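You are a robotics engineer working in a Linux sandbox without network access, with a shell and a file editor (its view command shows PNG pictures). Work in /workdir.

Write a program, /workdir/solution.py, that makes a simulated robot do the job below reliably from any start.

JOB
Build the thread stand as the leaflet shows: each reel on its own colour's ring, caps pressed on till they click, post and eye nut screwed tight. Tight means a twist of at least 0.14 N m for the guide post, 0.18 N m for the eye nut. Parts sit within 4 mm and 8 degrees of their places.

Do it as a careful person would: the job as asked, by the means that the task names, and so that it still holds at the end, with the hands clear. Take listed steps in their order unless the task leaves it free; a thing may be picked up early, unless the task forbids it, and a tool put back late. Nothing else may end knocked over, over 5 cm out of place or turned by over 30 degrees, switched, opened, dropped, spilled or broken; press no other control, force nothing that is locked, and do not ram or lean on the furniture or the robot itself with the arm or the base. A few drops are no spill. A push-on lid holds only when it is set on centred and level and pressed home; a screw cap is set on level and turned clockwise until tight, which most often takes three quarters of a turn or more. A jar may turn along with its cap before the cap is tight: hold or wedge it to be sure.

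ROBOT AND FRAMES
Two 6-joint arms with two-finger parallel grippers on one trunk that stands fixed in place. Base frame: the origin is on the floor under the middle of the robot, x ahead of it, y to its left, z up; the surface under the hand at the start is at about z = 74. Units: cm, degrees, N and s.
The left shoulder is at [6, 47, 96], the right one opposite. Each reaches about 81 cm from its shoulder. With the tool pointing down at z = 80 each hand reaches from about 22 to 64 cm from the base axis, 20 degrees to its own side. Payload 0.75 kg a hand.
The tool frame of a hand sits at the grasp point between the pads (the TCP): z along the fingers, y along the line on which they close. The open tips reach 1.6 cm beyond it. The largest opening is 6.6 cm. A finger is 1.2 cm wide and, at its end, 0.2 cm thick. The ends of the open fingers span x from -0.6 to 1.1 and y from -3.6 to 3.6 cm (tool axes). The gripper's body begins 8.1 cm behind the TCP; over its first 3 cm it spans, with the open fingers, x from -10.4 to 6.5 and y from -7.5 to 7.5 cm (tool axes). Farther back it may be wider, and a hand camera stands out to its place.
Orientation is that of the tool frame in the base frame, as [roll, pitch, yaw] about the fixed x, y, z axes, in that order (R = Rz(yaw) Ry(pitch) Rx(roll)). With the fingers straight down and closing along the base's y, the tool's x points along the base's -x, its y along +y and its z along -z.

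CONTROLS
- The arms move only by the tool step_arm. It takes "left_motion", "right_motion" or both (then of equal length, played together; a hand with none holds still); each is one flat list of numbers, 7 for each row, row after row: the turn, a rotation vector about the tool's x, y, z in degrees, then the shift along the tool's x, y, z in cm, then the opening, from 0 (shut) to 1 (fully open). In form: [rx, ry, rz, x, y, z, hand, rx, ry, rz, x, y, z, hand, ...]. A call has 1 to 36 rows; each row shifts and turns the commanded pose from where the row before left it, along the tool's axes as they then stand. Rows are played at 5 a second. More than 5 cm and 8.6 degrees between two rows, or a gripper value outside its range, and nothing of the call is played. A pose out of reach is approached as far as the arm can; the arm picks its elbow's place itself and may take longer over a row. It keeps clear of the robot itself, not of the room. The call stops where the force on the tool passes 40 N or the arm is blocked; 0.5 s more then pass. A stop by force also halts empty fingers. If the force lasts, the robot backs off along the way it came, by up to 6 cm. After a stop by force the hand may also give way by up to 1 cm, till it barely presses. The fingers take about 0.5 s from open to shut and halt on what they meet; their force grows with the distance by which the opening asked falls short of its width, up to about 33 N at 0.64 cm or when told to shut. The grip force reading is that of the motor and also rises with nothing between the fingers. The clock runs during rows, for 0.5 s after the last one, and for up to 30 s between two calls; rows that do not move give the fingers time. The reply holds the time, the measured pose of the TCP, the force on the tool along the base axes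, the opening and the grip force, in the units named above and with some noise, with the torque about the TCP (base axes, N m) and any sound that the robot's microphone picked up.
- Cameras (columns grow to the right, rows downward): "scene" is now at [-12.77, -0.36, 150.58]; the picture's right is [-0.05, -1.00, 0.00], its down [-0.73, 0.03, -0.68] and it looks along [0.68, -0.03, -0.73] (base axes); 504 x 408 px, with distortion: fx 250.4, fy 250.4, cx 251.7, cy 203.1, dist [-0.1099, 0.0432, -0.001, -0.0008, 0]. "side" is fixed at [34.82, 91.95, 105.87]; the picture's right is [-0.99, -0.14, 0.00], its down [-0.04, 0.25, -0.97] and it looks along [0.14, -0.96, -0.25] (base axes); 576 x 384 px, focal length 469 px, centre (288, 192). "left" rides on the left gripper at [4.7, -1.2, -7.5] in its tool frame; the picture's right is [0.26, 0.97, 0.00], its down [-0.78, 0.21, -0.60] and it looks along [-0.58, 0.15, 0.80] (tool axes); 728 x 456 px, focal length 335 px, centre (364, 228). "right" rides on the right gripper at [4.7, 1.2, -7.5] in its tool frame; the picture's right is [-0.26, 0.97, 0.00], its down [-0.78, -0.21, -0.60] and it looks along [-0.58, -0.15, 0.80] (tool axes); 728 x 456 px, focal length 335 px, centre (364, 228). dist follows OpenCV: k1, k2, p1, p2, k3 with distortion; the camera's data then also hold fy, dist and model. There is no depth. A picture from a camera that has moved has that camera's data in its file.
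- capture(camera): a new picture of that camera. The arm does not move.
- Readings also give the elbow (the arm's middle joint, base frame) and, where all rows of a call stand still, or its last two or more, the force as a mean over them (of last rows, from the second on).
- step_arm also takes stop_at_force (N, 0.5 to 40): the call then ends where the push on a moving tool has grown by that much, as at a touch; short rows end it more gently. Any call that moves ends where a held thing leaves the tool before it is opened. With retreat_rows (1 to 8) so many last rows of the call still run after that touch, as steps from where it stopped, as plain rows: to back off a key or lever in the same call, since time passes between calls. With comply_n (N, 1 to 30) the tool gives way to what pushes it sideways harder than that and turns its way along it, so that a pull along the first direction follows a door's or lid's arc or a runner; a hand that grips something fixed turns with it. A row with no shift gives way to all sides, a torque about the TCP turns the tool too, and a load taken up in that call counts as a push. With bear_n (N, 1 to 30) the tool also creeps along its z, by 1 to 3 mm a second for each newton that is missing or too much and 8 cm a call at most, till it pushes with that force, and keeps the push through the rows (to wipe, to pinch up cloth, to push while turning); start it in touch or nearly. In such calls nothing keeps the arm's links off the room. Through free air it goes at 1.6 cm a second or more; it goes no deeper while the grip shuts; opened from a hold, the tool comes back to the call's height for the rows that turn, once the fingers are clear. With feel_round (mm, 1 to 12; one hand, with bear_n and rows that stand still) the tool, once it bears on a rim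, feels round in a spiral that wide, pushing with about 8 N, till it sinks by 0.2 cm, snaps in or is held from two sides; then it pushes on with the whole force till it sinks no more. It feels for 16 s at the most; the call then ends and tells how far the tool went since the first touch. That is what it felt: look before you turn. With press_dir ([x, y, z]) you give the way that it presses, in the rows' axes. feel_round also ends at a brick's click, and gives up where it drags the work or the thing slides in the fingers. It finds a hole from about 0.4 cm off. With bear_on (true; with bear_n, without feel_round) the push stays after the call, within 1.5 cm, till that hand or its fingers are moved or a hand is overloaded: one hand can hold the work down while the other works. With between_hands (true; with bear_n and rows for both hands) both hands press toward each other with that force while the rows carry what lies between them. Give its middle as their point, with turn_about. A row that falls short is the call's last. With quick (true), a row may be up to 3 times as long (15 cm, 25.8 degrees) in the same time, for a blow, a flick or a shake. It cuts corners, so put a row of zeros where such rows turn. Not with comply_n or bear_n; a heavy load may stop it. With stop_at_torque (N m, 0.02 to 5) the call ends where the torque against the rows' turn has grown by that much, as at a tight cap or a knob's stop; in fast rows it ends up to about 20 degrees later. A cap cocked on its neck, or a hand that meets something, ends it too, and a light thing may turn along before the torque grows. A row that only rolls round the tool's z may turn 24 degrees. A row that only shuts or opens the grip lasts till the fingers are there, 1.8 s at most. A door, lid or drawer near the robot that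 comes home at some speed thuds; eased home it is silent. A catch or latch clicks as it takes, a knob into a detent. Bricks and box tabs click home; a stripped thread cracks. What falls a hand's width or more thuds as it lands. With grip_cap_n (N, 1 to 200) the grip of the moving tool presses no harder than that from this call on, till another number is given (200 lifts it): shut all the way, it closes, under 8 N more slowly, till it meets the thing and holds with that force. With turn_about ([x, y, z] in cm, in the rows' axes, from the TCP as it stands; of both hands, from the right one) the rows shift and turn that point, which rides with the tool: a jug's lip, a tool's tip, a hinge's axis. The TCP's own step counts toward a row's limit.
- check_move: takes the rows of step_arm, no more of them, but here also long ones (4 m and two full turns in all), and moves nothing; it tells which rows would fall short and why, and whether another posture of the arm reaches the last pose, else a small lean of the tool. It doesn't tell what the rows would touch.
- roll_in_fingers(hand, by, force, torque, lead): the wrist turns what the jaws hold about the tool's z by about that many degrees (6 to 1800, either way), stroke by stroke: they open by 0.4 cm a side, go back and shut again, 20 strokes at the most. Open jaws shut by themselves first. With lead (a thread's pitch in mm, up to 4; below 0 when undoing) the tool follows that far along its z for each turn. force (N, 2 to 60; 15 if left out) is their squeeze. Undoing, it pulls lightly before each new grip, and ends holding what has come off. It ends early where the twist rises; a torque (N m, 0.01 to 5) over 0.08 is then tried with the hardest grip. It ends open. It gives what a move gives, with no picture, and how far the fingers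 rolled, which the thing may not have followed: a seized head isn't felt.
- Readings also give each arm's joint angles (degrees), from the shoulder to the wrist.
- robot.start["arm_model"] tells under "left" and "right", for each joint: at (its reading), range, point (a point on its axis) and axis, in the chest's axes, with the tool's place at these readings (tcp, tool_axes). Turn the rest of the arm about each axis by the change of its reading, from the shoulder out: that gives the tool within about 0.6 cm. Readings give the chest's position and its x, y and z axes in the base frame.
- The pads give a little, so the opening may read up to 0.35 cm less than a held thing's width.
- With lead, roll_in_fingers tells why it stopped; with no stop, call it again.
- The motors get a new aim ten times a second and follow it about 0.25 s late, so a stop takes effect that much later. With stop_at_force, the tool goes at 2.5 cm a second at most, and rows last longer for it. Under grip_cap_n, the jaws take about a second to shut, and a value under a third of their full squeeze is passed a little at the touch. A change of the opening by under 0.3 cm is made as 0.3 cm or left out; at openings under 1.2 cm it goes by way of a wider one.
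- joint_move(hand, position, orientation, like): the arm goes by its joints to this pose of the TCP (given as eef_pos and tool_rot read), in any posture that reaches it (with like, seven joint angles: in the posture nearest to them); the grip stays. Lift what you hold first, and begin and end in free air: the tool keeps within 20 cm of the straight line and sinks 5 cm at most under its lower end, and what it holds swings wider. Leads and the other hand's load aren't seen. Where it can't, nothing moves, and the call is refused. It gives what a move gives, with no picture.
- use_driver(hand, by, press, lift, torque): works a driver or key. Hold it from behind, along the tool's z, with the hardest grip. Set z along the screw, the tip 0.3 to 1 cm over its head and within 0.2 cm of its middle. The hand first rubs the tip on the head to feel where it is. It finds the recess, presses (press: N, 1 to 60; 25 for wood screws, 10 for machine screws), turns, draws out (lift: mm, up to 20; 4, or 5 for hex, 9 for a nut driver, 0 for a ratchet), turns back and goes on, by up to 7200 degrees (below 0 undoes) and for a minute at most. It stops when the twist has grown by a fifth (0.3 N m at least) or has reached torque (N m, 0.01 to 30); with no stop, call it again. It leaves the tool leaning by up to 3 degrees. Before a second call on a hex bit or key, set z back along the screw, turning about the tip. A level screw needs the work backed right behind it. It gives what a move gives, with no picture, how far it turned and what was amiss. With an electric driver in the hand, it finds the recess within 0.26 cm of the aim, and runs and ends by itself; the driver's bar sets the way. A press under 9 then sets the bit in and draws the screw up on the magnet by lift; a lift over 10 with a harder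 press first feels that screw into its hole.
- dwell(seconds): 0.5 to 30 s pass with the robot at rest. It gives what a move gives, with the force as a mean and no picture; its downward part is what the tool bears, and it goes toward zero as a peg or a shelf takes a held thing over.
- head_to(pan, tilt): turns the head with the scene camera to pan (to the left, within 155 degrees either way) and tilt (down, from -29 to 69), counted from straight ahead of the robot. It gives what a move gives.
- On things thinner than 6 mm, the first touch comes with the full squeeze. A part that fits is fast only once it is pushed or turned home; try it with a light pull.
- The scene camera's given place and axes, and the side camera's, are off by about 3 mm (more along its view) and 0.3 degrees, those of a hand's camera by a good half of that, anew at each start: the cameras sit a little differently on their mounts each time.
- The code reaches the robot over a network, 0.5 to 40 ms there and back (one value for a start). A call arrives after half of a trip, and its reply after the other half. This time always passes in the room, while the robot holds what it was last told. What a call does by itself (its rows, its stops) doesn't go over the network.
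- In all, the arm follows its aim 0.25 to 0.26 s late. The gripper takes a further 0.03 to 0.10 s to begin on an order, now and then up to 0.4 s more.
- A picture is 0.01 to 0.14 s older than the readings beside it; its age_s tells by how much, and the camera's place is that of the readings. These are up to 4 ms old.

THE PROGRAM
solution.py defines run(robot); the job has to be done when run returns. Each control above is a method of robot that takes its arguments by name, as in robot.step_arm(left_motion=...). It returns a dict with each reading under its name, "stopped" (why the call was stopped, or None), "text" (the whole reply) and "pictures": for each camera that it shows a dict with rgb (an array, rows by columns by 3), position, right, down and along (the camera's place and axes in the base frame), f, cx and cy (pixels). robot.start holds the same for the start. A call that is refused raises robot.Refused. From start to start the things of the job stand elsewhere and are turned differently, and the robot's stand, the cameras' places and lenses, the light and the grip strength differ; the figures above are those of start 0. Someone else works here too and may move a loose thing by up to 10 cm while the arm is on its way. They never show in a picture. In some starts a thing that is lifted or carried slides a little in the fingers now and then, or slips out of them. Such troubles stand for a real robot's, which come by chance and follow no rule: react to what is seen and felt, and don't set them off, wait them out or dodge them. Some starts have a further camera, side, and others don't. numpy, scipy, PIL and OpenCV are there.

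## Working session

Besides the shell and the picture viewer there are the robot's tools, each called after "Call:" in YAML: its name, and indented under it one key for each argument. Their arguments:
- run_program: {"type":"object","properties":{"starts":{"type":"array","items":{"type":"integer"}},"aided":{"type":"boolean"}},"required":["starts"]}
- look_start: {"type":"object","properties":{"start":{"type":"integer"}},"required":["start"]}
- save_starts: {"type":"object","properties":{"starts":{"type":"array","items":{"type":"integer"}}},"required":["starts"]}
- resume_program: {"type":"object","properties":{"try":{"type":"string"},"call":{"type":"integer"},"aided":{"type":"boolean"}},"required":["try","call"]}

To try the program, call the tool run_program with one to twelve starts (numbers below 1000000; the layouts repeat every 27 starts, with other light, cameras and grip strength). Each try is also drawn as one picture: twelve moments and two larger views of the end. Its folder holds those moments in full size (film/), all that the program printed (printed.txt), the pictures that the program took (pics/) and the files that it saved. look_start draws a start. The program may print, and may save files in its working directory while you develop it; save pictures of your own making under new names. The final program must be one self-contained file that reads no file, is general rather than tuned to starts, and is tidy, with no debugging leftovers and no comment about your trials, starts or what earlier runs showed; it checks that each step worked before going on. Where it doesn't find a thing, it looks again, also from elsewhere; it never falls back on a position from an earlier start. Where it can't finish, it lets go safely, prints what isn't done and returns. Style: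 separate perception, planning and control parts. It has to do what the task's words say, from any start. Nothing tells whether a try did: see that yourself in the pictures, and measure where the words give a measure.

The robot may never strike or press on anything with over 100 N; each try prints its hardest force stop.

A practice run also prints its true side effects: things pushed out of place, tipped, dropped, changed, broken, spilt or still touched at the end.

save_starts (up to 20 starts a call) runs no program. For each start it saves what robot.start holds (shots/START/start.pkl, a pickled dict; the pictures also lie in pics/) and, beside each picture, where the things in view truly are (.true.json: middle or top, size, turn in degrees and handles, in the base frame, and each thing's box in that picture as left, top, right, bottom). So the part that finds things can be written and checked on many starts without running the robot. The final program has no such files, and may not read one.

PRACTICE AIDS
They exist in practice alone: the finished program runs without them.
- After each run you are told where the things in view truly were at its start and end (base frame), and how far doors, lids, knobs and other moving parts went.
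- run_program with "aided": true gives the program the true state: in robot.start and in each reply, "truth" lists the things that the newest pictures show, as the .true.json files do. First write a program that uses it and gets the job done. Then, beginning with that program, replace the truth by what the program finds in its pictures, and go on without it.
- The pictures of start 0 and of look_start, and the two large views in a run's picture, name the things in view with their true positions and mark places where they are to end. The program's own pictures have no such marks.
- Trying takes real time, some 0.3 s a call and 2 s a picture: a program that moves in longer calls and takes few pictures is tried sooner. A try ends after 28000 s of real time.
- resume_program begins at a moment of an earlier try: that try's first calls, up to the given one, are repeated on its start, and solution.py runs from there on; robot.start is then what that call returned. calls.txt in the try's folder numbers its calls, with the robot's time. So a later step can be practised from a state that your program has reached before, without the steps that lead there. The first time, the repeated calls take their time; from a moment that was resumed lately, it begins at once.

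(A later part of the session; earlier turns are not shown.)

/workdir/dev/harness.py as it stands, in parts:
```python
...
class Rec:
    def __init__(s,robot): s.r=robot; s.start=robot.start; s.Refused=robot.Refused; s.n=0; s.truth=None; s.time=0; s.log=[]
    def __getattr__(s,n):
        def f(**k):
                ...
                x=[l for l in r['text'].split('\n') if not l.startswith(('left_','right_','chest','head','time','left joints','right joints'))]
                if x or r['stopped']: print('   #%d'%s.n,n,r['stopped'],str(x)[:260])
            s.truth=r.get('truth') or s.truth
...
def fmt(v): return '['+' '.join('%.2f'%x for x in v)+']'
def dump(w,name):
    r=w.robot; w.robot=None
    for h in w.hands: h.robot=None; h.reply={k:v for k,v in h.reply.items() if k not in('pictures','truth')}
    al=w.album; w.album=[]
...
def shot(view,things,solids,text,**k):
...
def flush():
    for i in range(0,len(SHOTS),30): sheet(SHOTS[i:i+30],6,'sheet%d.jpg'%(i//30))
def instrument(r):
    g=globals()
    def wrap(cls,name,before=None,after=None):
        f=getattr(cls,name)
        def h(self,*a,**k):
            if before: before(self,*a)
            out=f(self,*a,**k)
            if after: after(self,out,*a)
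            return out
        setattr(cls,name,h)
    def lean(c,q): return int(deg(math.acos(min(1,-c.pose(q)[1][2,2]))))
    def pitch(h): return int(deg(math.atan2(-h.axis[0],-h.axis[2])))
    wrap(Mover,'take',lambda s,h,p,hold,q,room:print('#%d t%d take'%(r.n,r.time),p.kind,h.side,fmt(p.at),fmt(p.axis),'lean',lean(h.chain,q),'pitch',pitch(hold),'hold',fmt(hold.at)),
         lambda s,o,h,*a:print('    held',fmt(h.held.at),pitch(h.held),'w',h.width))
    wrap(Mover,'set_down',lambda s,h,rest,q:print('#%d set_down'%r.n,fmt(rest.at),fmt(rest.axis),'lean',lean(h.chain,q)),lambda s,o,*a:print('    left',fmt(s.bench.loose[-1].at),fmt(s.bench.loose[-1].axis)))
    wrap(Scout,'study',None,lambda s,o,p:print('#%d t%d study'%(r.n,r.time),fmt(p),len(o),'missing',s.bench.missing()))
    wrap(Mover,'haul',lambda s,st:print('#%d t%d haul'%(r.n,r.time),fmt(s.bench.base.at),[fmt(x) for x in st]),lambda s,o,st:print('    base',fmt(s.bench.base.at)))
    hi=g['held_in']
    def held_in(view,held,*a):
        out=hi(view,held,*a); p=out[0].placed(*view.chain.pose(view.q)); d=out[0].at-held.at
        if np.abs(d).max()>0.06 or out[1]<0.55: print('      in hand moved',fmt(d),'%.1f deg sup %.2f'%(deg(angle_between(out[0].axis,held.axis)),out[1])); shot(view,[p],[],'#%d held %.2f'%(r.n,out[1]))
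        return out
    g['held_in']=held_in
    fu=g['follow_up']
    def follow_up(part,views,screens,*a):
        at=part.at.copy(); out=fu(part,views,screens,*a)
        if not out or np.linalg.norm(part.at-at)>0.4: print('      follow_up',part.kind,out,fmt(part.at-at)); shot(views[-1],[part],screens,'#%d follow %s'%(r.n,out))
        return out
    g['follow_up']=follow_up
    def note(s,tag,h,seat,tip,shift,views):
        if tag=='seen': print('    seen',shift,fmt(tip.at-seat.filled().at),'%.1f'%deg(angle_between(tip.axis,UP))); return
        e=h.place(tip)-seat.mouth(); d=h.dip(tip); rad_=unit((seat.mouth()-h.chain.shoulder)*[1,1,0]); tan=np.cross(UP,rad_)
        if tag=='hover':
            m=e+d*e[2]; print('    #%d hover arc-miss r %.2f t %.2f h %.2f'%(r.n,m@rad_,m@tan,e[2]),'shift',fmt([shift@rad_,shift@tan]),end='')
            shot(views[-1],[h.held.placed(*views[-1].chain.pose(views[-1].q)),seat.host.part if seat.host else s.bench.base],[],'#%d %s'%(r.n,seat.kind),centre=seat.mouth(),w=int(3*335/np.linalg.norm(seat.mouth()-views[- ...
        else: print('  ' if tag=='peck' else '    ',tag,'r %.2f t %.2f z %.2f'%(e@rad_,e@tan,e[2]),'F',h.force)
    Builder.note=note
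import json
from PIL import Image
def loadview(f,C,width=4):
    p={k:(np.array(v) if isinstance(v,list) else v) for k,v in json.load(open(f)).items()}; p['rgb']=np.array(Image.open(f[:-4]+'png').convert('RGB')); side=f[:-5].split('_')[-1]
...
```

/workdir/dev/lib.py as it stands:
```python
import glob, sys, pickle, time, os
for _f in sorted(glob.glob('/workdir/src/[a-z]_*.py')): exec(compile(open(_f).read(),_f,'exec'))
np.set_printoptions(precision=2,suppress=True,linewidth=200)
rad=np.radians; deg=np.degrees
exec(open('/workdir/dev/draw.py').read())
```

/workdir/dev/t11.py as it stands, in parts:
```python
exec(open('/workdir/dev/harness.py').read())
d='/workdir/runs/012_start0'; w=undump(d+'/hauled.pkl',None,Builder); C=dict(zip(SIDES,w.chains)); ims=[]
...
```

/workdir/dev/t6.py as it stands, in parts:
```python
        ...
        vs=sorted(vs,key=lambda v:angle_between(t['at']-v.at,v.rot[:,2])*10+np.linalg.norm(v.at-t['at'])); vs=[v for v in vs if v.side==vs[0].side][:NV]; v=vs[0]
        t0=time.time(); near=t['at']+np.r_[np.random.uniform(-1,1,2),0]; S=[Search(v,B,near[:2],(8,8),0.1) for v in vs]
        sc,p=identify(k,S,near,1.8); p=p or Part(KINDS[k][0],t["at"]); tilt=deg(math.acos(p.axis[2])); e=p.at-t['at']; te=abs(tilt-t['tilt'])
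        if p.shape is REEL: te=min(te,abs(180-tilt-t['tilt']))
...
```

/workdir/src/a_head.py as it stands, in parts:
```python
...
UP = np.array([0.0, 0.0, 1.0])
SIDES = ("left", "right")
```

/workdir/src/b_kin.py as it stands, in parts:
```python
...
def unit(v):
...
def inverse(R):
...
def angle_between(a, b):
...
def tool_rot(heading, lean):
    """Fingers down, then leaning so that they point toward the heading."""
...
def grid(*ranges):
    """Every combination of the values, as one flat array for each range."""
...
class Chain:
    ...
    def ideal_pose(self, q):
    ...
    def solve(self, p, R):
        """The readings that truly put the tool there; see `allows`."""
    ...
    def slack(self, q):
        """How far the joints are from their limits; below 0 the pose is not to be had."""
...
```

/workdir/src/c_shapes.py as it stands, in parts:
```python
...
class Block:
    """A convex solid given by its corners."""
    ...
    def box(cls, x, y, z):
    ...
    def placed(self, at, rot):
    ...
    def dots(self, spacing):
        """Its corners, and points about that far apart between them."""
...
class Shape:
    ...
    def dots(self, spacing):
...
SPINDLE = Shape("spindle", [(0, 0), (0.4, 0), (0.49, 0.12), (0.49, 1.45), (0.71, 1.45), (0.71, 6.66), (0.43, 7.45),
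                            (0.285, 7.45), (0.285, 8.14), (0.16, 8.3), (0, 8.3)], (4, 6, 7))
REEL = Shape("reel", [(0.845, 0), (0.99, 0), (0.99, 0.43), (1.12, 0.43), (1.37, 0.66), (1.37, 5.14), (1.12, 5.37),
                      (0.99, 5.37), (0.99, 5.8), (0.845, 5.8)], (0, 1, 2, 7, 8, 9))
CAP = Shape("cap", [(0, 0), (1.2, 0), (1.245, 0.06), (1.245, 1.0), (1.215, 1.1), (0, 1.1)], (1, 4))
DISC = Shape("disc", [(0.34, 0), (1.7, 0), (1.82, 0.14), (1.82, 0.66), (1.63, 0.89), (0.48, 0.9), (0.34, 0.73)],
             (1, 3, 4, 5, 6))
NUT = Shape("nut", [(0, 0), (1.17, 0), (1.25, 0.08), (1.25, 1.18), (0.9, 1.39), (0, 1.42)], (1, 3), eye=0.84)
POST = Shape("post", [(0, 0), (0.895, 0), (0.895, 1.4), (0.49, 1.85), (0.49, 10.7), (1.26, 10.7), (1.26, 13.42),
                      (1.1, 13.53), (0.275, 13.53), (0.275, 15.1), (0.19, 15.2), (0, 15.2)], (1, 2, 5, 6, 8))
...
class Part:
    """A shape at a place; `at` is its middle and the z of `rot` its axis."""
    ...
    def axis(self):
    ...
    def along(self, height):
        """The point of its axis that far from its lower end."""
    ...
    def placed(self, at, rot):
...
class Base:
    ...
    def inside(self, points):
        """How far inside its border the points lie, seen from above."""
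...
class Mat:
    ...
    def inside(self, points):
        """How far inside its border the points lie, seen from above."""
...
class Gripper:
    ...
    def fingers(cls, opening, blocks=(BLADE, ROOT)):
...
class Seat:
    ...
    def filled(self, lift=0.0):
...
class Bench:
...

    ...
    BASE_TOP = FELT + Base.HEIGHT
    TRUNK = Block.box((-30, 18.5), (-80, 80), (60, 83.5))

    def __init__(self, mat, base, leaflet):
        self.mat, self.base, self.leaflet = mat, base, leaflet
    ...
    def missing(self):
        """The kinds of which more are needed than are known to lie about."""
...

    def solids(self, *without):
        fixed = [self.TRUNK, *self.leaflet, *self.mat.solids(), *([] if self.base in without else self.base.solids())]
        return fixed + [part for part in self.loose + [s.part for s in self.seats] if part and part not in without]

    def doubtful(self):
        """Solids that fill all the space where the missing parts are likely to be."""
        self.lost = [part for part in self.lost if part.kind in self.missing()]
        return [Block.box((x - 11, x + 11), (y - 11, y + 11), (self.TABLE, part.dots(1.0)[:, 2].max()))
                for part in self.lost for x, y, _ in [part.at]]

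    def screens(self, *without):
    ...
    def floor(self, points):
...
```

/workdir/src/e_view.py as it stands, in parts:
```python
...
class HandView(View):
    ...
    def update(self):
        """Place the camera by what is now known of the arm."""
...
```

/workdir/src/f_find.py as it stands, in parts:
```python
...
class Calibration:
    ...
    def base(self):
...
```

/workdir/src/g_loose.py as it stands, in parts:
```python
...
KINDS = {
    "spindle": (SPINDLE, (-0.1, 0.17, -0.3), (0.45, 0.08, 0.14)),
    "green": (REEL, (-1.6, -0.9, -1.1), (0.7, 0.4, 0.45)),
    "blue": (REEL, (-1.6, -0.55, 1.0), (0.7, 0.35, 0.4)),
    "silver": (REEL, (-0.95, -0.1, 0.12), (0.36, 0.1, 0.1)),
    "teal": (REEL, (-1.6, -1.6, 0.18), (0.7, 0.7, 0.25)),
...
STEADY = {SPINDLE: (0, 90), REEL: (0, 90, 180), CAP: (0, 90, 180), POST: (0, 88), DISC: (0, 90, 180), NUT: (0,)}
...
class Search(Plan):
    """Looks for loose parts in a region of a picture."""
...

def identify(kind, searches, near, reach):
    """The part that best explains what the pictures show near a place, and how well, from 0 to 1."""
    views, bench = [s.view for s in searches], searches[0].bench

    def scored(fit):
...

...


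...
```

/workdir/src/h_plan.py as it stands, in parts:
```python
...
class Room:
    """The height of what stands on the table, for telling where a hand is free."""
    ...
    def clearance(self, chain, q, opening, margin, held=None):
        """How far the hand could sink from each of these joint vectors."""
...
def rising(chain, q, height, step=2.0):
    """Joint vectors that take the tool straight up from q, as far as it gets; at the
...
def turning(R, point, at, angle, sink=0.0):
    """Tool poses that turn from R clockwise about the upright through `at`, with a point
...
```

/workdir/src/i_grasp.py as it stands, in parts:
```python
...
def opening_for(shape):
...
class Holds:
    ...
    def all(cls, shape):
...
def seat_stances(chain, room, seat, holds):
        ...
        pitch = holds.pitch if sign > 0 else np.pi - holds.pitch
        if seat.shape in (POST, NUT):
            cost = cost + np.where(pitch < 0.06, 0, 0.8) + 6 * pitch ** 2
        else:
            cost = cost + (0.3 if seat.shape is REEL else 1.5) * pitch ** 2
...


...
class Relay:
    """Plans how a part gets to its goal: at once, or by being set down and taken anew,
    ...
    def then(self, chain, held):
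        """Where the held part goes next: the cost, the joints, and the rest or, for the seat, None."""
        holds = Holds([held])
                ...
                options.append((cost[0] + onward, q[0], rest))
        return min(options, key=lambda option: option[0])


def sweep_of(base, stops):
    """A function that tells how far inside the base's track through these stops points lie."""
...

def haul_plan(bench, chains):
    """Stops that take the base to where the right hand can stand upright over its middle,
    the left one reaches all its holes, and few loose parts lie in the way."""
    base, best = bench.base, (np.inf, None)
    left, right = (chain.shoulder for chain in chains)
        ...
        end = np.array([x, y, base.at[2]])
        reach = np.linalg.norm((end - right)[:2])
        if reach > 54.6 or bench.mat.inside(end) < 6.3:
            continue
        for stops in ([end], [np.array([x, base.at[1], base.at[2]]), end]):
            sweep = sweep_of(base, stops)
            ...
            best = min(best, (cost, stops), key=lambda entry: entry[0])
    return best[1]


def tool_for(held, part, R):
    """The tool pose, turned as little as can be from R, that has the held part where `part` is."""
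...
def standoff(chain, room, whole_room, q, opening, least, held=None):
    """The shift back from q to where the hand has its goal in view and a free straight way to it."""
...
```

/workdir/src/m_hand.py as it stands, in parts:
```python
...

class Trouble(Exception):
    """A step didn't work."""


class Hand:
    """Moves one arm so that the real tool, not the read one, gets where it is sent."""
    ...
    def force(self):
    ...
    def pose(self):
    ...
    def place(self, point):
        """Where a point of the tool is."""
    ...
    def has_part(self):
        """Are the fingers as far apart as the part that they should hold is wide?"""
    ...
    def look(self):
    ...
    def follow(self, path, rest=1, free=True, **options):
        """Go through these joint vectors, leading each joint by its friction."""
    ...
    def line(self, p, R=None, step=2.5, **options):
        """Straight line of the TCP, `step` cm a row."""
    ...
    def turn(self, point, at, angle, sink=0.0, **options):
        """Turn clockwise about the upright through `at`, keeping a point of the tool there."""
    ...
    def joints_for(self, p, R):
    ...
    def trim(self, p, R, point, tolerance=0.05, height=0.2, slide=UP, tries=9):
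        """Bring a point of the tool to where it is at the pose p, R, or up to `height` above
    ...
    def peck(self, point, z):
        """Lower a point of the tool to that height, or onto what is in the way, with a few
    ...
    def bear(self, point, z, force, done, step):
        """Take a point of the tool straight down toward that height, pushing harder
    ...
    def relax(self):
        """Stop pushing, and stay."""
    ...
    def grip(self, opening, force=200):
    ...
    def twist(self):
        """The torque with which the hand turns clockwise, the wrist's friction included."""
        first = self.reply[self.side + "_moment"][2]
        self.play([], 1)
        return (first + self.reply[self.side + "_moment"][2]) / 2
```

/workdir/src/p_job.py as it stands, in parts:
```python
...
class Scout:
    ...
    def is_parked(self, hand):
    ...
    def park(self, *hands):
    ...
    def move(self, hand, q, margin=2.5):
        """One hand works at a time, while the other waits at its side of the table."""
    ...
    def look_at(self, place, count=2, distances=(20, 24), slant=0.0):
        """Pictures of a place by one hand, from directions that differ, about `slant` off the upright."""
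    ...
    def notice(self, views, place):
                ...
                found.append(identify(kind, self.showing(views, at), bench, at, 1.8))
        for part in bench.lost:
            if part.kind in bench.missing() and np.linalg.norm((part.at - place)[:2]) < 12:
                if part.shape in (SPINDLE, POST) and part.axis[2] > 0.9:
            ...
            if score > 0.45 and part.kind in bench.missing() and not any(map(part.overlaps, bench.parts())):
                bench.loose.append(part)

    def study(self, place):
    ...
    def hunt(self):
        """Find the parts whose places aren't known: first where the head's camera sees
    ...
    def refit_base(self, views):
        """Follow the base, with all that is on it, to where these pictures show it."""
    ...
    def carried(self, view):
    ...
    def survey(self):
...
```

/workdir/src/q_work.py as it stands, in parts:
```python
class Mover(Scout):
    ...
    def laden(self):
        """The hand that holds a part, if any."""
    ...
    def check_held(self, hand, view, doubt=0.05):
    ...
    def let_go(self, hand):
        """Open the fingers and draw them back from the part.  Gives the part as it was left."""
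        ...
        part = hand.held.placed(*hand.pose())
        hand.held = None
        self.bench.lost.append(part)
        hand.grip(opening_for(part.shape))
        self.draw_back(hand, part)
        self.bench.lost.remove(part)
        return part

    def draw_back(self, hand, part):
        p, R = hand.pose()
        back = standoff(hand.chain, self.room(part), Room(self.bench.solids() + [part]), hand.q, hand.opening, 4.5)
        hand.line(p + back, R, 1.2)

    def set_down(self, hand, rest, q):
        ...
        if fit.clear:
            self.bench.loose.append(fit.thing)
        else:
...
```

```bash
cd /workdir; python - <<'EOF'
import re
def sub(f,a,b,c=1):
    s=open(f).read(); assert a in s,(f,a); open(f,'w').write(s.replace(a,b,c))
sub('src/m_hand.py','''class Trouble(Exception):
    """A step didn't work."""


''','')
sub('src/a_head.py','''SIDES = ("left", "right")
''','''SIDES = ("left", "right")


class Trouble(Exception):
    """A step didn't work."""
''')
sub('src/c_shapes.py','''    def solids(self, *without):
        fixed = [self.TRUNK, *self.leaflet, *self.mat.solids(), *([] if self.base in without else self.base.solids())]
        return fixed + [part for part in self.loose + [s.part for s in self.seats] if part and part not in without]

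    def doubtful(self):
        """Solids that fill all the space where the missing parts are likely to be."""
        self.lost = [part for part in self.lost if part.kind in self.missing()]
        return [Block.box((x - 11, x + 11), (y - 11, y + 11), (self.TABLE, part.dots(1.0)[:, 2].max()))
                for part in self.lost for x, y, _ in [part.at]]
''','''    def parts(self):
        return self.loose + [seat.part for seat in self.seats if seat.part]

    def add(self, part):
        """Note a loose part that has been found."""
        self.loose.append(part)
        self.lost = [other for other in self.lost if other.kind in self.missing()]

    def solids(self, *without):
        fixed = [self.TRUNK, *self.leaflet, *self.mat.solids(), *([] if self.base in without else self.base.solids())]
        return fixed + [part for part in self.parts() if part not in without]

    def doubtful(self):
        """Solids that fill the space where parts may lie or stand unnoticed."""
        ghosts = [Block.box(*(part.at[:2, None] + [-11, 11]), (self.TABLE, self.FELT + part.shape.length)) for part in self.lost]
        return [self.CLUTTER, *ghosts]
''')
sub('src/c_shapes.py','''    TRUNK = Block.box((-30, 18.5), (-80, 80), (60, 83.5))
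''','''    TRUNK = Block.box((-30, 18.5), (-80, 80), (60, 83.5))
    CLUTTER = Block.box((20, 75), (-60, 60), (TABLE, FELT + 2))
''')
sub('src/g_loose.py','''def identify(kind, searches, near, reach):
    """The part that best explains what the pictures show near a place, and how well, from 0 to 1."""
    views, bench = [s.view for s in searches], searches[0].bench
''','''def identify(kind, views, bench, near, reach, on_base=False):
    """How well, from 0 to 1, a part of this kind explains what the pictures show near a place, and that part."""
    half = reach + 3.2 + KINDS[kind][0].length / 2
    searches = [Search(view, bench, near[:2], (half, half), 0.1, on_base) for view in views]
''')
sub('dev/t6.py',"S=[Search(v,B,near[:2],(8,8),0.1) for v in vs]","pass")
sub('dev/t6.py',"identify(k,S,near,1.8)","identify(k,vs,B,near,1.8)")
sub('src/p_job.py',"                bench.loose.append(part)\n","                bench.add(part)\n")
sub('src/p_job.py',"for part in bench.lost:\n            if part.kind in bench.missing() and np","for part in bench.lost:\n            if np")
sub('src/q_work.py','''        hand.held = None
        self.bench.lost.append(part)
        hand.grip(opening_for(part.shape))
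        self.draw_back(hand, part)
        self.bench.lost.remove(part)
        return part

    def draw_back(self, hand, part):
        p, R = hand.pose()
        back = standoff(hand.chain, self.room(part), Room(self.bench.solids() + [part]), hand.q, hand.opening, 4.5)
        hand.line(p + back, R, 1.2)
''','''        hand.held = None
        hand.grip(opening_for(part.shape))
        self.draw_back(hand, part)
        return part

    def draw_back(self, hand, part):
        p, R = hand.pose()
        back = standoff(hand.chain, self.room(part), Room(self.bench.solids() + [part]), hand.q, hand.opening, 4.5)
        hand.line(p + back, R, 1.2)
''')
sub('src/q_work.py',"self.bench.loose.append(fit.thing)","self.bench.add(fit.thing)")
sub('src/i_grasp.py','''        """Where the held part goes next: the cost, the joints, and the rest or, for the seat, None."""''','''        """Where the held part goes next: the joints, and the rest or, for the seat, None."""''')
sub('src/i_grasp.py','''        return min(options, key=lambda option: option[0])


def sweep_of''','''        cost, q, rest = min(options, key=lambda option: option[0])
        return (q, rest) if np.isfinite(cost) else self.anyhow(chain, held)

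    def anyhow(self, chain, held):
        """The joints and the place for setting the part down as nearly at rest as its hold allows."""
        heading, lean, spot = grid(np.radians(np.arange(0, 360, 30)), np.radians(np.arange(-42, 55, 6)), range(len(self.spots)))
        R = tool_rot(heading, lean)
        lowest = (held.dots(0.6) @ inverse(R))[..., 2].min(1)
        p = np.array(self.spots)[spot] - R @ held.at * [1, 1, 0] - lowest[:, None] * UP
        q = chain.solve(p, R)
        good = np.minimum(chain.slack(q), chain.slack(chain.solve(p + 4 * UP, R))) > 0.04
        good[good] = self.room.clearance(chain, q[good], opening_for(held.shape), 0.8) > 0
        if not good.any():
            raise Trouble(f"the {held.shape.name} can't be set down as it is held")
        askew = np.abs(np.arccos((R @ held.axis)[:, 2:]) - np.radians(STEADY[held.shape])).min(1)
        best = np.where(good, askew + 0.03 * np.abs(q[:, 3]), np.inf).argmin()
        return q[best], held.placed(p[best], R[best])


def sweep_of''')
sub('src/i_grasp.py','''        if seat.shape in (POST, NUT):
            cost = cost + np.where(pitch < 0.06, 0, 0.8) + 6 * pitch ** 2
''','''        if seat.shape in (POST, NUT):
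            cost = cost + np.where(pitch < 0.06, 0, 0.8) + (6 if seat.shape is POST else 20) * pitch ** 2
''')
sub('src/i_grasp.py','''def haul_plan(bench, chains):
    """Stops that take the base to where the right hand can stand upright over its middle,
    the left one reaches all its holes, and few loose parts lie in the way."""
''','''def is_handy(at, chains, slack=0.0):
    """With the base there, can the right hand stand upright over it and the left one reach its holes?"""
    left, right = (np.linalg.norm((at - chain.shoulder)[:2]) for chain in chains)
    return right < 54.6 + slack and left < 66 + slack


def haul_plan(bench, chains):
    """Stops that take the base to a handy place, with few loose parts in the way."""
''')
sub('src/i_grasp.py','''        reach = np.linalg.norm((end - right)[:2])
        if reach > 54.6 or bench.mat.inside(end) < 6.3:
            continue
''','''        reach = np.linalg.norm((end - right)[:2])
        if not is_handy(end, chains) or bench.mat.inside(end) < 6.3:
            continue
''')
sub('src/i_grasp.py','''    return best[1]


def tool_for''','''    if best[1] is None:
        raise Trouble("the mat has no place for the base within the hands' reach")
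    return best[1]


def tool_for''')
sub('src/m_hand.py','''        """The torque with which the hand turns clockwise, the wrist's friction included."""
        first = self.reply[self.side + "_moment"][2]
        self.play([], 1)
        return (first + self.reply[self.side + "_moment"][2]) / 2
''','''        """The torque with which the hand turns clockwise, the wrist's friction included."""
        first = np.array(self.reply[self.side + "_moment"])
        self.play([], 1)
        return -(first + self.reply[self.side + "_moment"]) @ self.chain.ideal_pose(self.q)[1][:, 2] / 2
''')
EOF
cat > src/r_build.py <<'EOF'


class Builder(Mover):
    """Puts the parts into their seats."""

    PUSH = {SPINDLE: 14, REEL: 6, CAP: 28, POST: 4, DISC: 4, NUT: 4}                # N
    PLAY = {SPINDLE: 0.3, REEL: 0.5, CAP: 0.3, POST: 0.82, DISC: 0.35, NUT: 0.55}   # how high a part may stay when it is in
    SEARCH = 0.11 * np.array([(0, 0), (0, 0), (1, 0), (-1, 0), (0, 1), (0, -1), (1, 1), (-1, -1), (1, -1), (-1, 1),
                              (2, 0), (-2, 0), (0, 2), (0, -2), (2, 1), (-2, -1), (2, -1), (-2, 1), (3, 0), (-3, 0)])
    SCREW_HOLD = {POST: 11.6, NUT: 0.45}    # the fingertips' height over the part's lower end
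    SCREW_AXIS = np.array([0.25, 0, 1.5])   # the point of the tool that stays on the screw's axis
    STROKE = np.radians(150)                # how far the wrist turns to either side
    TIGHT = 0.3                             # N m

    def sight_seat(self, hand, seat, views):
        """Take a picture, and find in it the seat and the part that is to go there."""
        views.append(hand.look())
        self.check_held(hand, views[-1])
        self.refit_base(views[-2:])
        if seat.host:
            host = copy.copy(seat.host.part)
            screens = self.bench.screens(seat.host.part) + self.carried(views[-1])
            fit = Fit(host, views[-2:], screens, [0.1, 0.1, 0.03, 0.02, 0.02, 0.001], (6, 4, 3, 2))
            if fit.support > 0.4:
                seat.host.part = host

    def push_in(self, hand, seat):
        """Lower the held part from just over the seat's mouth.  True if it went in."""
        tip, mouth = hand.held.along(0), seat.mouth()[2]
        hand.peck(tip, mouth - 0.6)
        if hand.place(tip)[2] > mouth - 0.12:
            return False
        for _ in range(1 + (seat.shape is CAP)):
            hand.bear(tip, mouth - seat.depth, self.PUSH[seat.shape], lambda: "snap" in hand.sounds,
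                      0.8 if seat.shape is REEL else 0.35)
            hand.relax()
            if "snap" in hand.sounds:
                return True
        self.check_held(hand, hand.look())
        return hand.place(hand.held.along(0))[2] < mouth - seat.depth + self.PLAY[seat.shape]

    def enter(self, hand, seat, q):
        """Get the held part into its seat, feeling round the place where that is seen."""
        R = hand.chain.pose(q)[1]
        hand.held = Part(seat.shape, hand.held.at, hand.held.axis * np.sign((R @ hand.held.axis)[2]), seat.kind)

        def over(shift):
            return tool_for(hand.held, seat.filled(seat.depth).placed(shift, np.eye(3)), R)

        p, R = over(0.4 * UP)
        room, views = self.room(), []
        self.move(hand, hand.chain.solve(p + standoff(hand.chain, room, room, hand.chain.solve(p, R), hand.width, 2.2, hand.held), R))
        self.sight_seat(hand, seat, views)
        hand.sounds = ""
        for ahead, aside in self.SEARCH:
            dip = hand.dip(hand.held.along(0))
            hand.line(*over(-0.4 * dip), 1.0)
            self.sight_seat(hand, seat, views)
            toward = unit((seat.mouth() - views[-1].at) * [1, 1, 0])
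            p, R = over(ahead * toward + aside * np.cross(UP, toward) - 0.4 * dip)
            if hand.trim(p, R, hand.held.along(0), 0.15 if seat.shape is REEL else 0.05, 0.22, dip) and self.push_in(hand, seat):
                return
            hand.relax()
            hand.line(hand.pose()[0] + (seat.mouth()[2] + 1.0 - hand.place(hand.held.along(0))[2]) * UP, step=0.6)
        raise Trouble(f"the {seat.shape.name} won't go in")

    def start_thread(self, hand):
        """Turn the part as it is held, as far as the hand can, so that its thread takes."""
        tip = hand.held.along(0)
        path = hand.chain.solve(*turning(hand.pose()[1], tip, hand.place(tip), np.radians(200), 0.25))
        good = (hand.chain.slack(path) > 0.02) & (self.room().clearance(hand.chain, path, hand.width, 0.8) > 0.3)
        path = path[np.logical_and.accumulate(good)]
        if len(path):
            hand.follow(path, free=False)

    def inspect(self, seat, views=(), play=None):
        """Note what the pictures show in a seat, taking more of them if need be.  True if its part is in."""
        home, play = seat.filled(), play or self.PLAY[seat.shape]
        fit = seen_in(seat, views) if views else None
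        if not (fit and fit.clear and fit.thing.at[2] < home.at[2] + play):
            fit = seen_in(seat, self.look_at(home.along(seat.shape.length), 2, (16, 20), 0.6))
        seat.part = None
        if fit.clear and fit.thing.at[2] < home.at[2] + play:
            seat.part = seat.filled(max(0.0, fit.thing.at[2] - home.at[2]) * (seat.shape in self.SCREW_HOLD))
        elif fit.clear:
            self.bench.add(fit.thing)
        return bool(seat.part)

    def insert(self, hand, seat, q):
        self.enter(hand, seat, q)
        if seat.shape in self.SCREW_HOLD:
            self.start_thread(hand)
        self.bench.lost.append(self.let_go(hand))
        if not self.inspect(seat, [hand.look()]):
            raise Trouble(f"the {seat} isn't seen in its place")
        self.bench.lost = []
        seat.done = seat.shape not in self.SCREW_HOLD

    def tighten(self, hand, at, friction):
        """Turn on with the whole grip, a little at a time.  True if the part got tight."""
        hand.grip(0)
        for _ in range(20):
            if hand.goal[5] > self.STROKE + 0.2:
                break
            hand.turn(self.SCREW_AXIS, at, np.radians(3), free=False)
            if hand.twist() - friction > self.TIGHT and hand.twist() - friction > self.TIGHT:
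                return True
        return False

    def stroke(self, hand, shape, at, friction):
        """One turn of the wrist with a grip that slips before it strains the thread.  True if the part got tight."""
        if abs(hand.grip(0, 15) - 2 * shape.radius) > 0.35:
            raise Trouble(f"the fingers missed the {shape.name}")
        while hand.goal[5] < self.STROKE - 0.1:
            hand.turn(self.SCREW_AXIS, at, min(np.radians(75), self.STROKE - hand.goal[5]), free=False)
            if hand.twist() - friction > 0.11:
                return self.tighten(hand, at, friction)
        return False

    def screw(self, seat):
        """Turn a part that has been started on its thread till it is tight."""
        hand = min(self.hands, key=lambda hand: np.linalg.norm(seat.mouth() - hand.chain.shoulder))
        heading = math.atan2(*(seat.mouth() - hand.chain.shoulder)[1::-1])
        hand.opening = opening_for(seat.shape)

        def over(roll, height=0.0):
            R = tool_rot(heading - roll, 0.0)
            return seat.part.along(self.SCREW_HOLD[seat.shape]) + height * UP - R @ self.SCREW_AXIS, R

        self.move(hand, hand.joints_for(*over(0, 4)))
        view = hand.look()
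        self.refit_base([view])
        fit = seen_in(seat, [view])
        if fit.clear:
            seat.part = Part(seat.shape, [*fit.thing.at[:2], seat.part.at[2]], UP, seat.kind)
        hand.line(*over(0), 1.2)
        try:
            for _ in range(10):
                hand.turn(self.SCREW_AXIS, seat.part.along(self.SCREW_HOLD[seat.shape]), -self.STROKE - 0.15 - hand.goal[5])
                hand.trim(*over(-self.STROKE - 0.1), self.SCREW_AXIS, 0.08, 0.15)
                at = hand.place(self.SCREW_AXIS)
                hand.turn(self.SCREW_AXIS, at, 0.1, free=False)
                if self.stroke(hand, seat.shape, at, hand.twist()):
                    break
                hand.grip(opening_for(seat.shape))
                seat.part.at[2] = max(seat.filled().at[2], seat.part.at[2] - 0.1)
            else:
                raise Trouble(f"the {seat} doesn't get tight")
        finally:
            hand.relax()
            hand.grip(opening_for(seat.shape))
            self.draw_back(hand, seat.part)
        if not self.inspect(seat, [hand.look()]) or seat.part.at[2] > seat.filled().at[2] + 0.35:
            raise Trouble(f"the {seat} is tight before it is home")
        seat.part, seat.done = seat.filled(), True

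    def install(self, seat):
        """One stage of the work on a seat.  True once that is done."""
        bench = self.bench
        if seat.part:
            self.screw(seat)
        elif self.laden() or seat.kind not in bench.missing() or any(part.kind == seat.kind for part in bench.loose) and not bench.lost:
            ready = self.carry([part for part in bench.loose if part.kind == seat.kind], seat)
            if ready:
                self.insert(ready[0], seat, ready[1])
        else:
            self.hunt()
            bench.lost = []
            if all(part.kind != seat.kind for part in bench.loose):
                raise Trouble(f"no {seat.shape.name} is to be found")
        return seat.done
EOF
cat > src/s_main.py <<'EOF'


class Job(Builder):
    """Goes through the leaflet's steps and deals with what goes wrong."""

    PATIENCE = 10   # setbacks that are borne at one seat

    def recover(self):
        """Get the hands clear, and find out what became of a part that left the fingers."""
        for hand in self.hands:
            hand.relax()
            fallen = hand.held.placed(*hand.pose()) if hand.held and not hand.has_part() else None
            if fallen:
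                hand.held = None
                self.bench.lost.append(fallen)
                hand.grip(opening_for(fallen.shape))
                self.draw_back(hand, fallen)
                self.study(np.r_[fallen.at[:2], self.bench.floor(fallen.at) + 1])
            elif not self.is_parked(hand):
                hand.follow(rising(hand.chain, hand.goal, 3))

    def persist(self, stage, *arguments):
        """Repeat a stage of work till it says that it is done."""
        setbacks, upset = 0, False
        for _ in range(3 * self.PATIENCE):
            try:
                if upset:
                    self.recover()
                upset = False
                if stage(*arguments):
                    return
            except Trouble as trouble:
                setbacks, upset = setbacks + 1, True
                if setbacks > self.PATIENCE:
                    raise
                print(f"Setback: {trouble}.")
        raise Trouble("the work makes no headway")

    def build(self):
        self.survey()
        self.persist(self.bring_base_near)
        for seat in self.bench.seats:
            self.persist(self.install, seat)

    def leave(self):
        """Set down what is still held, and take the hands away."""
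        hand = self.laden()
        if hand:
            q, rest = Relay(self.chains, self.bench, hand.held).then(hand.chain, hand.held)
            self.set_down(hand, rest, q)
        self.park(*self.hands)
        return True


def run(robot):
    job = Job(robot)
    try:
        job.build()
    except Trouble as trouble:
        print(f"Giving up: {trouble}.")
    if job.bench is None:
        print("Not done: the whole stand.")
        return
    try:
        job.persist(job.leave)
    except Trouble as trouble:
        print(f"The hands aren't clear: {trouble}.")
    undone = [str(seat) for seat in job.bench.seats if not seat.done]
    print("Not done: " + ", ".join(undone) + "." if undone else "The thread stand is built.")
EOF
cat > dev/build.py <<'EOF'
import glob
open('/workdir/solution.py','w').write(''.join(open(f).read() for f in sorted(glob.glob('/workdir/src/[a-z]_*.py'))))
EOF
python - <<'EOF'
s=open('/workdir/dev/harness.py').read()
a=s.index('def instrument'); b=s.index('import json')
new='''def instrument(r):
    g=globals()
    def wrap(cls,name,before=None,after=None):
        f=getattr(cls,name)
        def h(self,*a,**k):
            if before: before(self,*a)
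            out=f(self,*a,**k)
            if after: after(self,out,*a)
            return out
        setattr(cls,name,h)
    def lean(c,q): return int(deg(math.acos(min(1,-c.pose(q)[1][2,2]))))
    def pitch(h): return int(deg(math.atan2(-h.axis[0],-h.axis[2])))
    T=lambda:'#%d t%d'%(r.n,r.time); S={}
    def parts(ps): return [(p.kind,p.at.round(1).tolist(),int(deg(math.acos(np.clip(p.axis[2],-1,1))))) for p in ps]
    wrap(Mover,'take',lambda s,h,p,hold,q,room:log(T(),'take',p.kind,h.side,fmt(p.at),fmt(p.axis),'lean',lean(h.chain,q),'pitch',pitch(hold),'hold',fmt(hold.at)),
         lambda s,o,h,*a:log('    held',fmt(h.held.at),pitch(h.held),'w',h.width))
    wrap(Mover,'set_down',lambda s,h,rest,q:log(T(),'set_down',fmt(rest.at),fmt(rest.axis),'lean',lean(h.chain,q)),lambda s,o,*a:log('    left',parts(s.bench.loose[-1:])))
    wrap(Scout,'study',lambda s,p:S.update(l=list(s.bench.loose)),lambda s,o,p:log(T(),'study',fmt(p),len(o),'+',parts([x for x in s.bench.loose if x not in S['l']]),'-',parts([x for x in S['l'] if x not in s.bench.loose]),'missing',s.bench.missing()))
    wrap(Scout,'survey',None,lambda s,o:(log(T(),'surveyed'),dump(s,'surveyed.pkl')))
    wrap(Mover,'haul',lambda s,st:log(T(),'haul',fmt(s.bench.base.at),[fmt(x) for x in st]),lambda s,o,st:log('    base',fmt(s.bench.base.at)))
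    wrap(Builder,'install',lambda s,seat:dump(s,'at_%d.pkl'%r.n))
    wrap(Builder,'enter',lambda s,h,seat,q:(S.update(n=0),log(T(),'enter',seat,'lean',lean(h.chain,q))),lambda s,o,h,seat,q:STAT.append((seat.shape.name[:3],S['n'])))
    wrap(Builder,'screw',lambda s,seat:log(T(),'screw',seat,'lift %.2f'%(seat.part.at[2]-seat.filled().at[2])))
    wrap(Builder,'stroke',lambda s,h,sh,at,f:log('   ',T(),'stroke',fmt(at),'fr %.2f'%f,end=''),lambda s,o,h,*a:log(' ->',o,'j6 %.0f'%deg(h.q[5]),'w',h.width))
    wrap(Hand,'twist',None,lambda s,o:log(' %.2f'%o,end=''))
    wrap(Job,'recover',lambda s:log(T(),'recover',[(h.side,h.width,h.held and h.held.kind) for h in s.hands]))
    wrap(Hand,'trim',None,lambda s,o,*a:o or log('      trim failed',T()))
    def rel(h,seat):
        e=h.place(h.held.along(0))-seat.mouth(); ra=unit((seat.mouth()-h.chain.shoulder)*[1,1,0]); return 'r %.2f t %.2f z %.2f'%(e@ra,e@np.cross(UP,ra),e[2])
    wrap(Builder,'push_in',lambda s,h,seat:(S.update(seat=seat,n=S.get('n',0)+1),log('   ',T(),'hover',rel(h,seat),end='')),lambda s,o,h,seat:(log(' | end',rel(h,seat),o),S.update(seat=None)))
    wrap(Hand,'peck',None,lambda h,o,*a:S.get('seat') and log(' | peck',rel(h,S['seat']),end=''))
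    wrap(Hand,'bear',None,lambda h,o,*a:log(' | bear',rel(h,S['seat']),'Fz %.0f'%h.force[2],end=''))
    def sighted(s,o,h,seat,views):
        if len(views)==2: shot(views[-1],[h.held.placed(*views[-1].chain.pose(views[-1].q)),seat.host.part if seat.host else s.bench.base],[],'#%d %s'%(r.n,seat.kind),centre=seat.mouth(),w=int(3*335/np.linalg.norm(seat.mouth()-views[-1].at)))
    wrap(Builder,'sight_seat',None,sighted)
    hi=g['held_in']
    def held_in(view,held,*a):
        out=hi(view,held,*a); d=out.at-held.at
        if np.abs(d).max()>0.15 or out is held or angle_between(out.axis,held.axis)>0.07: log('      in hand',T(),'UNSEEN' if out is held else 'moved',fmt(d),'%.1f deg'%deg(angle_between(out.axis,held.axis))); shot(view,[out.placed(*view.chain.pose(view.q))],[],'#%d held'%r.n)
        return out
    g['held_in']=held_in
    fu=g['follow_up']
    def follow_up(part,views,bench,*a):
        out=fu(part,views,bench,*a)
        if not a and (not out.clear or np.linalg.norm(part.at-out.thing.at)>0.45): log('      follow_up',part.kind,'%.2f/%d'%(out.support,out.count),fmt(out.thing.at-part.at)); shot(views[-1],[out.thing],bench.screens(part),'#%d follow %.2f'%(r.n,out.support))
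        return out
    g['follow_up']=follow_up
    si=g['seen_in']
    def seen_in(seat,views):
        out=si(seat,views); log('    seen',seat,'%.2f/%d'%(out.support,out.count),fmt(out.thing.at-seat.filled().at),'%.1f'%deg(angle_between(out.thing.axis,UP)))
        if out.support<0.55 or not out.clear: shot(views[-1],[out.thing],seat.bench.screens(seat.part),'#%d seen %.2f'%(r.n,out.support))
        return out
    g['seen_in']=seen_in
STAT=[]; LOG=[]
def log(*a,end='\\n'): LOG.append(' '.join(map(str,a))+end)
def devrun(robot,body=None,limit=3000):
    import builtins
    r=Rec(robot); r.limit=robot.start['time']+limit; instrument(r)
    def both(*a): builtins.print('#%d t%d'%(r.n,r.time),*a); log('!!!',*a)
    globals()['print']=both
    try: (body or REAL)(r)
    except BaseException: both(traceback.format_exc()[-900:])
    flush(); open('log.txt','w').write(''.join(LOG)); both('tries',' '.join('%s%d'%x for x in STAT))
REAL=run
'''
s=s[:a]+new+s[b:]
s=s.replace("if x or r['stopped']: print('   #%d'%s.n,n,r['stopped'],str(x)[:260])","if x or r['stopped']: (log if x==['heard: snap'] else print)('   #%d'%s.n,n,r['stopped'],str(x)[:200])\n                if s.time>getattr(s,'limit'): raise SystemExit('time limit')")
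s=s.replace("s.log=[]","s.log=[]; s.limit=1e9")
s=s.replace("for h in w.hands: h.robot=None; h.reply={k:v for k,v in h.reply.items() if k not in('pictures','truth')}","for h in w.hands: h.robot=None; h.reply={k:v for k,v in h.reply.items() if k not in('pictures','truth')}")
open('/workdir/dev/harness.py','w').write(s)
EOF
cat > solution.py <<'EOF'
exec(open('/workdir/dev/harness.py').read())
def run(robot): devrun(robot)
EOF
cp solution.py dev/devsol.py; python -c "exec(open('solution.py').read())"; python -m pyflakes --version; python dev/p1.py 0 2>&1 | tail -3
```

```text
    c2,q2,rest=r.then(chains[arm],hold); B.loose.remove(part)
    ^^^^^^^^^^
ValueError: not enough values to unpack (expected 3, got 2)
python3.13: No module named pyflakes
```

```bash
cd /workdir; python - <<'EOF'
def sub(f,a,b,c=1):
    s=open(f).read(); assert a in s,(f,a); open(f,'w').write(s.replace(a,b,c))
sub('dev/harness.py',"\n                if s.time>getattr","\n                if s.time>getattr")
sub('dev/p1.py',"c2,q2,rest=r.then","q2,rest=r.then")
sub('src/r_build.py','''            hand.turn(self.SCREW_AXIS, at, min(np.radians(75), self.STROKE - hand.goal[5]), free=False)
''','''            hand.turn(self.SCREW_AXIS, at, min(np.radians(75), self.STROKE - hand.goal[5]), 0.03, free=False)
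            at = at - 0.03 * UP
''')
EOF
sed -n 1,20p dev/harness.py; python dev/p1.py 0,18 2>&1 | tail -3
cat > dev/lint.py <<'EOF'
import ast,builtins,glob,sys
src=''.join(open(f).read() for f in sorted(glob.glob('/workdir/src/[a-z]_*.py'))); t=ast.parse(src)
bound=set(dir(builtins)); attrs=set(); used=set(); defs=set()
for n in ast.walk(t):
    if isinstance(n,(ast.FunctionDef,ast.ClassDef)): bound.add(n.name); defs.add(n.name)
    elif isinstance(n,ast.arg): bound.add(n.arg)
    elif isinstance(n,ast.alias): bound.add((n.asname or n.name).split('.')[0]); defs.add((n.asname or n.name).split('.')[0])
    elif isinstance(n,ast.ExceptHandler) and n.name: bound.add(n.name)
    elif isinstance(n,ast.Name):
        (used if isinstance(n.ctx,ast.Load) else bound).add(n.id)
        if not isinstance(n.ctx,ast.Load): defs.add(n.id)
    elif isinstance(n,ast.Attribute): (attrs if isinstance(n.ctx,ast.Load) else defs).add(n.attr)
print('undefined',used-bound); print('unused',{d for d in defs-used-attrs if not d.startswith('_')})
own={n.attr for n in ast.walk(t) if isinstance(n,ast.Attribute) and isinstance(n.value,ast.Name) and n.value.id in('self','hand','bench','seat','part','fit','view','chain','job','relay','room','holds')}
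print('unknown attrs',own-defs); print('lines',src.count('\n'),'long',[i+1 for i,l in enumerate(src.split('\n')) if len(l)>130])
EOF
python dev/lint.py
```

```text
exec(open('/workdir/dev/lib.py').read())
import traceback
class Rec:
    def __init__(s,robot): s.r=robot; s.start=robot.start; s.Refused=robot.Refused; s.n=0; s.truth=None; s.time=0; s.log=[]; s.limit=1e9
    def __getattr__(s,n):
        def f(**k):
            r=getattr(s.r,n)(**k); s.n+=1
            if n!='capture':
                s.time=r['time']
                x=[l for l in r['text'].split('\n') if not l.startswith(('left_','right_','chest','head','time','left joints','right joints'))]
                if x or r['stopped']: (log if x==['heard: snap'] else print)('   #%d'%s.n,n,r['stopped'],str(x)[:200])
                if s.time>getattr(s,'limit'): raise SystemExit('time limit')
            s.truth=r.get('truth') or s.truth
            return r
        return f
def fmt(v): return '['+' '.join('%.2f'%x for x in v)+']'
def dump(w,name):
    r=w.robot; w.robot=None
    for h in w.hands: h.robot=None; h.reply={k:v for k,v in h.reply.items() if k not in('pictures','truth')}
    al=w.album; w.album=[]
0 [[36.0, 2.0], [36.0, -2.0]] clear teal:0.6R36>54 spi:0.6L18>18 spi:0.5L6>5 spi:0.4L0>0 spi:0.4L0>0 blu:1.0L54>36 sil:2.0L48>42L6>6 gre:3.3R10>0R53>36 tea:0.0R0>0 cap:0.7L18>18 cap:0.2L6>6 cap:0.4R11>12 cap:0.9R18>18 pos:0.5R0>0 dis:1.4R11>11 nut:2.1R54>36R0>0 34s
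18 [[41.0, -2.0], [41.0, -7.0]] spi:1.6L36>36 spi:0.8L24>24 spi:0.6L17>17 spi:0.6L12>11 blu:1.3L41>48 sil:1.1L37>54 gre:1.1R42>48 tea:1.7R42>48 cap:1.4L35>36 cap:0.8L24>24 cap:0.2R5>5 cap:0.1R0>0 pos:1.0R6>6 dis:0.9R0>0 nut:2.5R31>59R0>0 13s
undefined set()
unused {'run'}
unknown attrs set()
lines 2288 long [1752, 2099, 2210]
```

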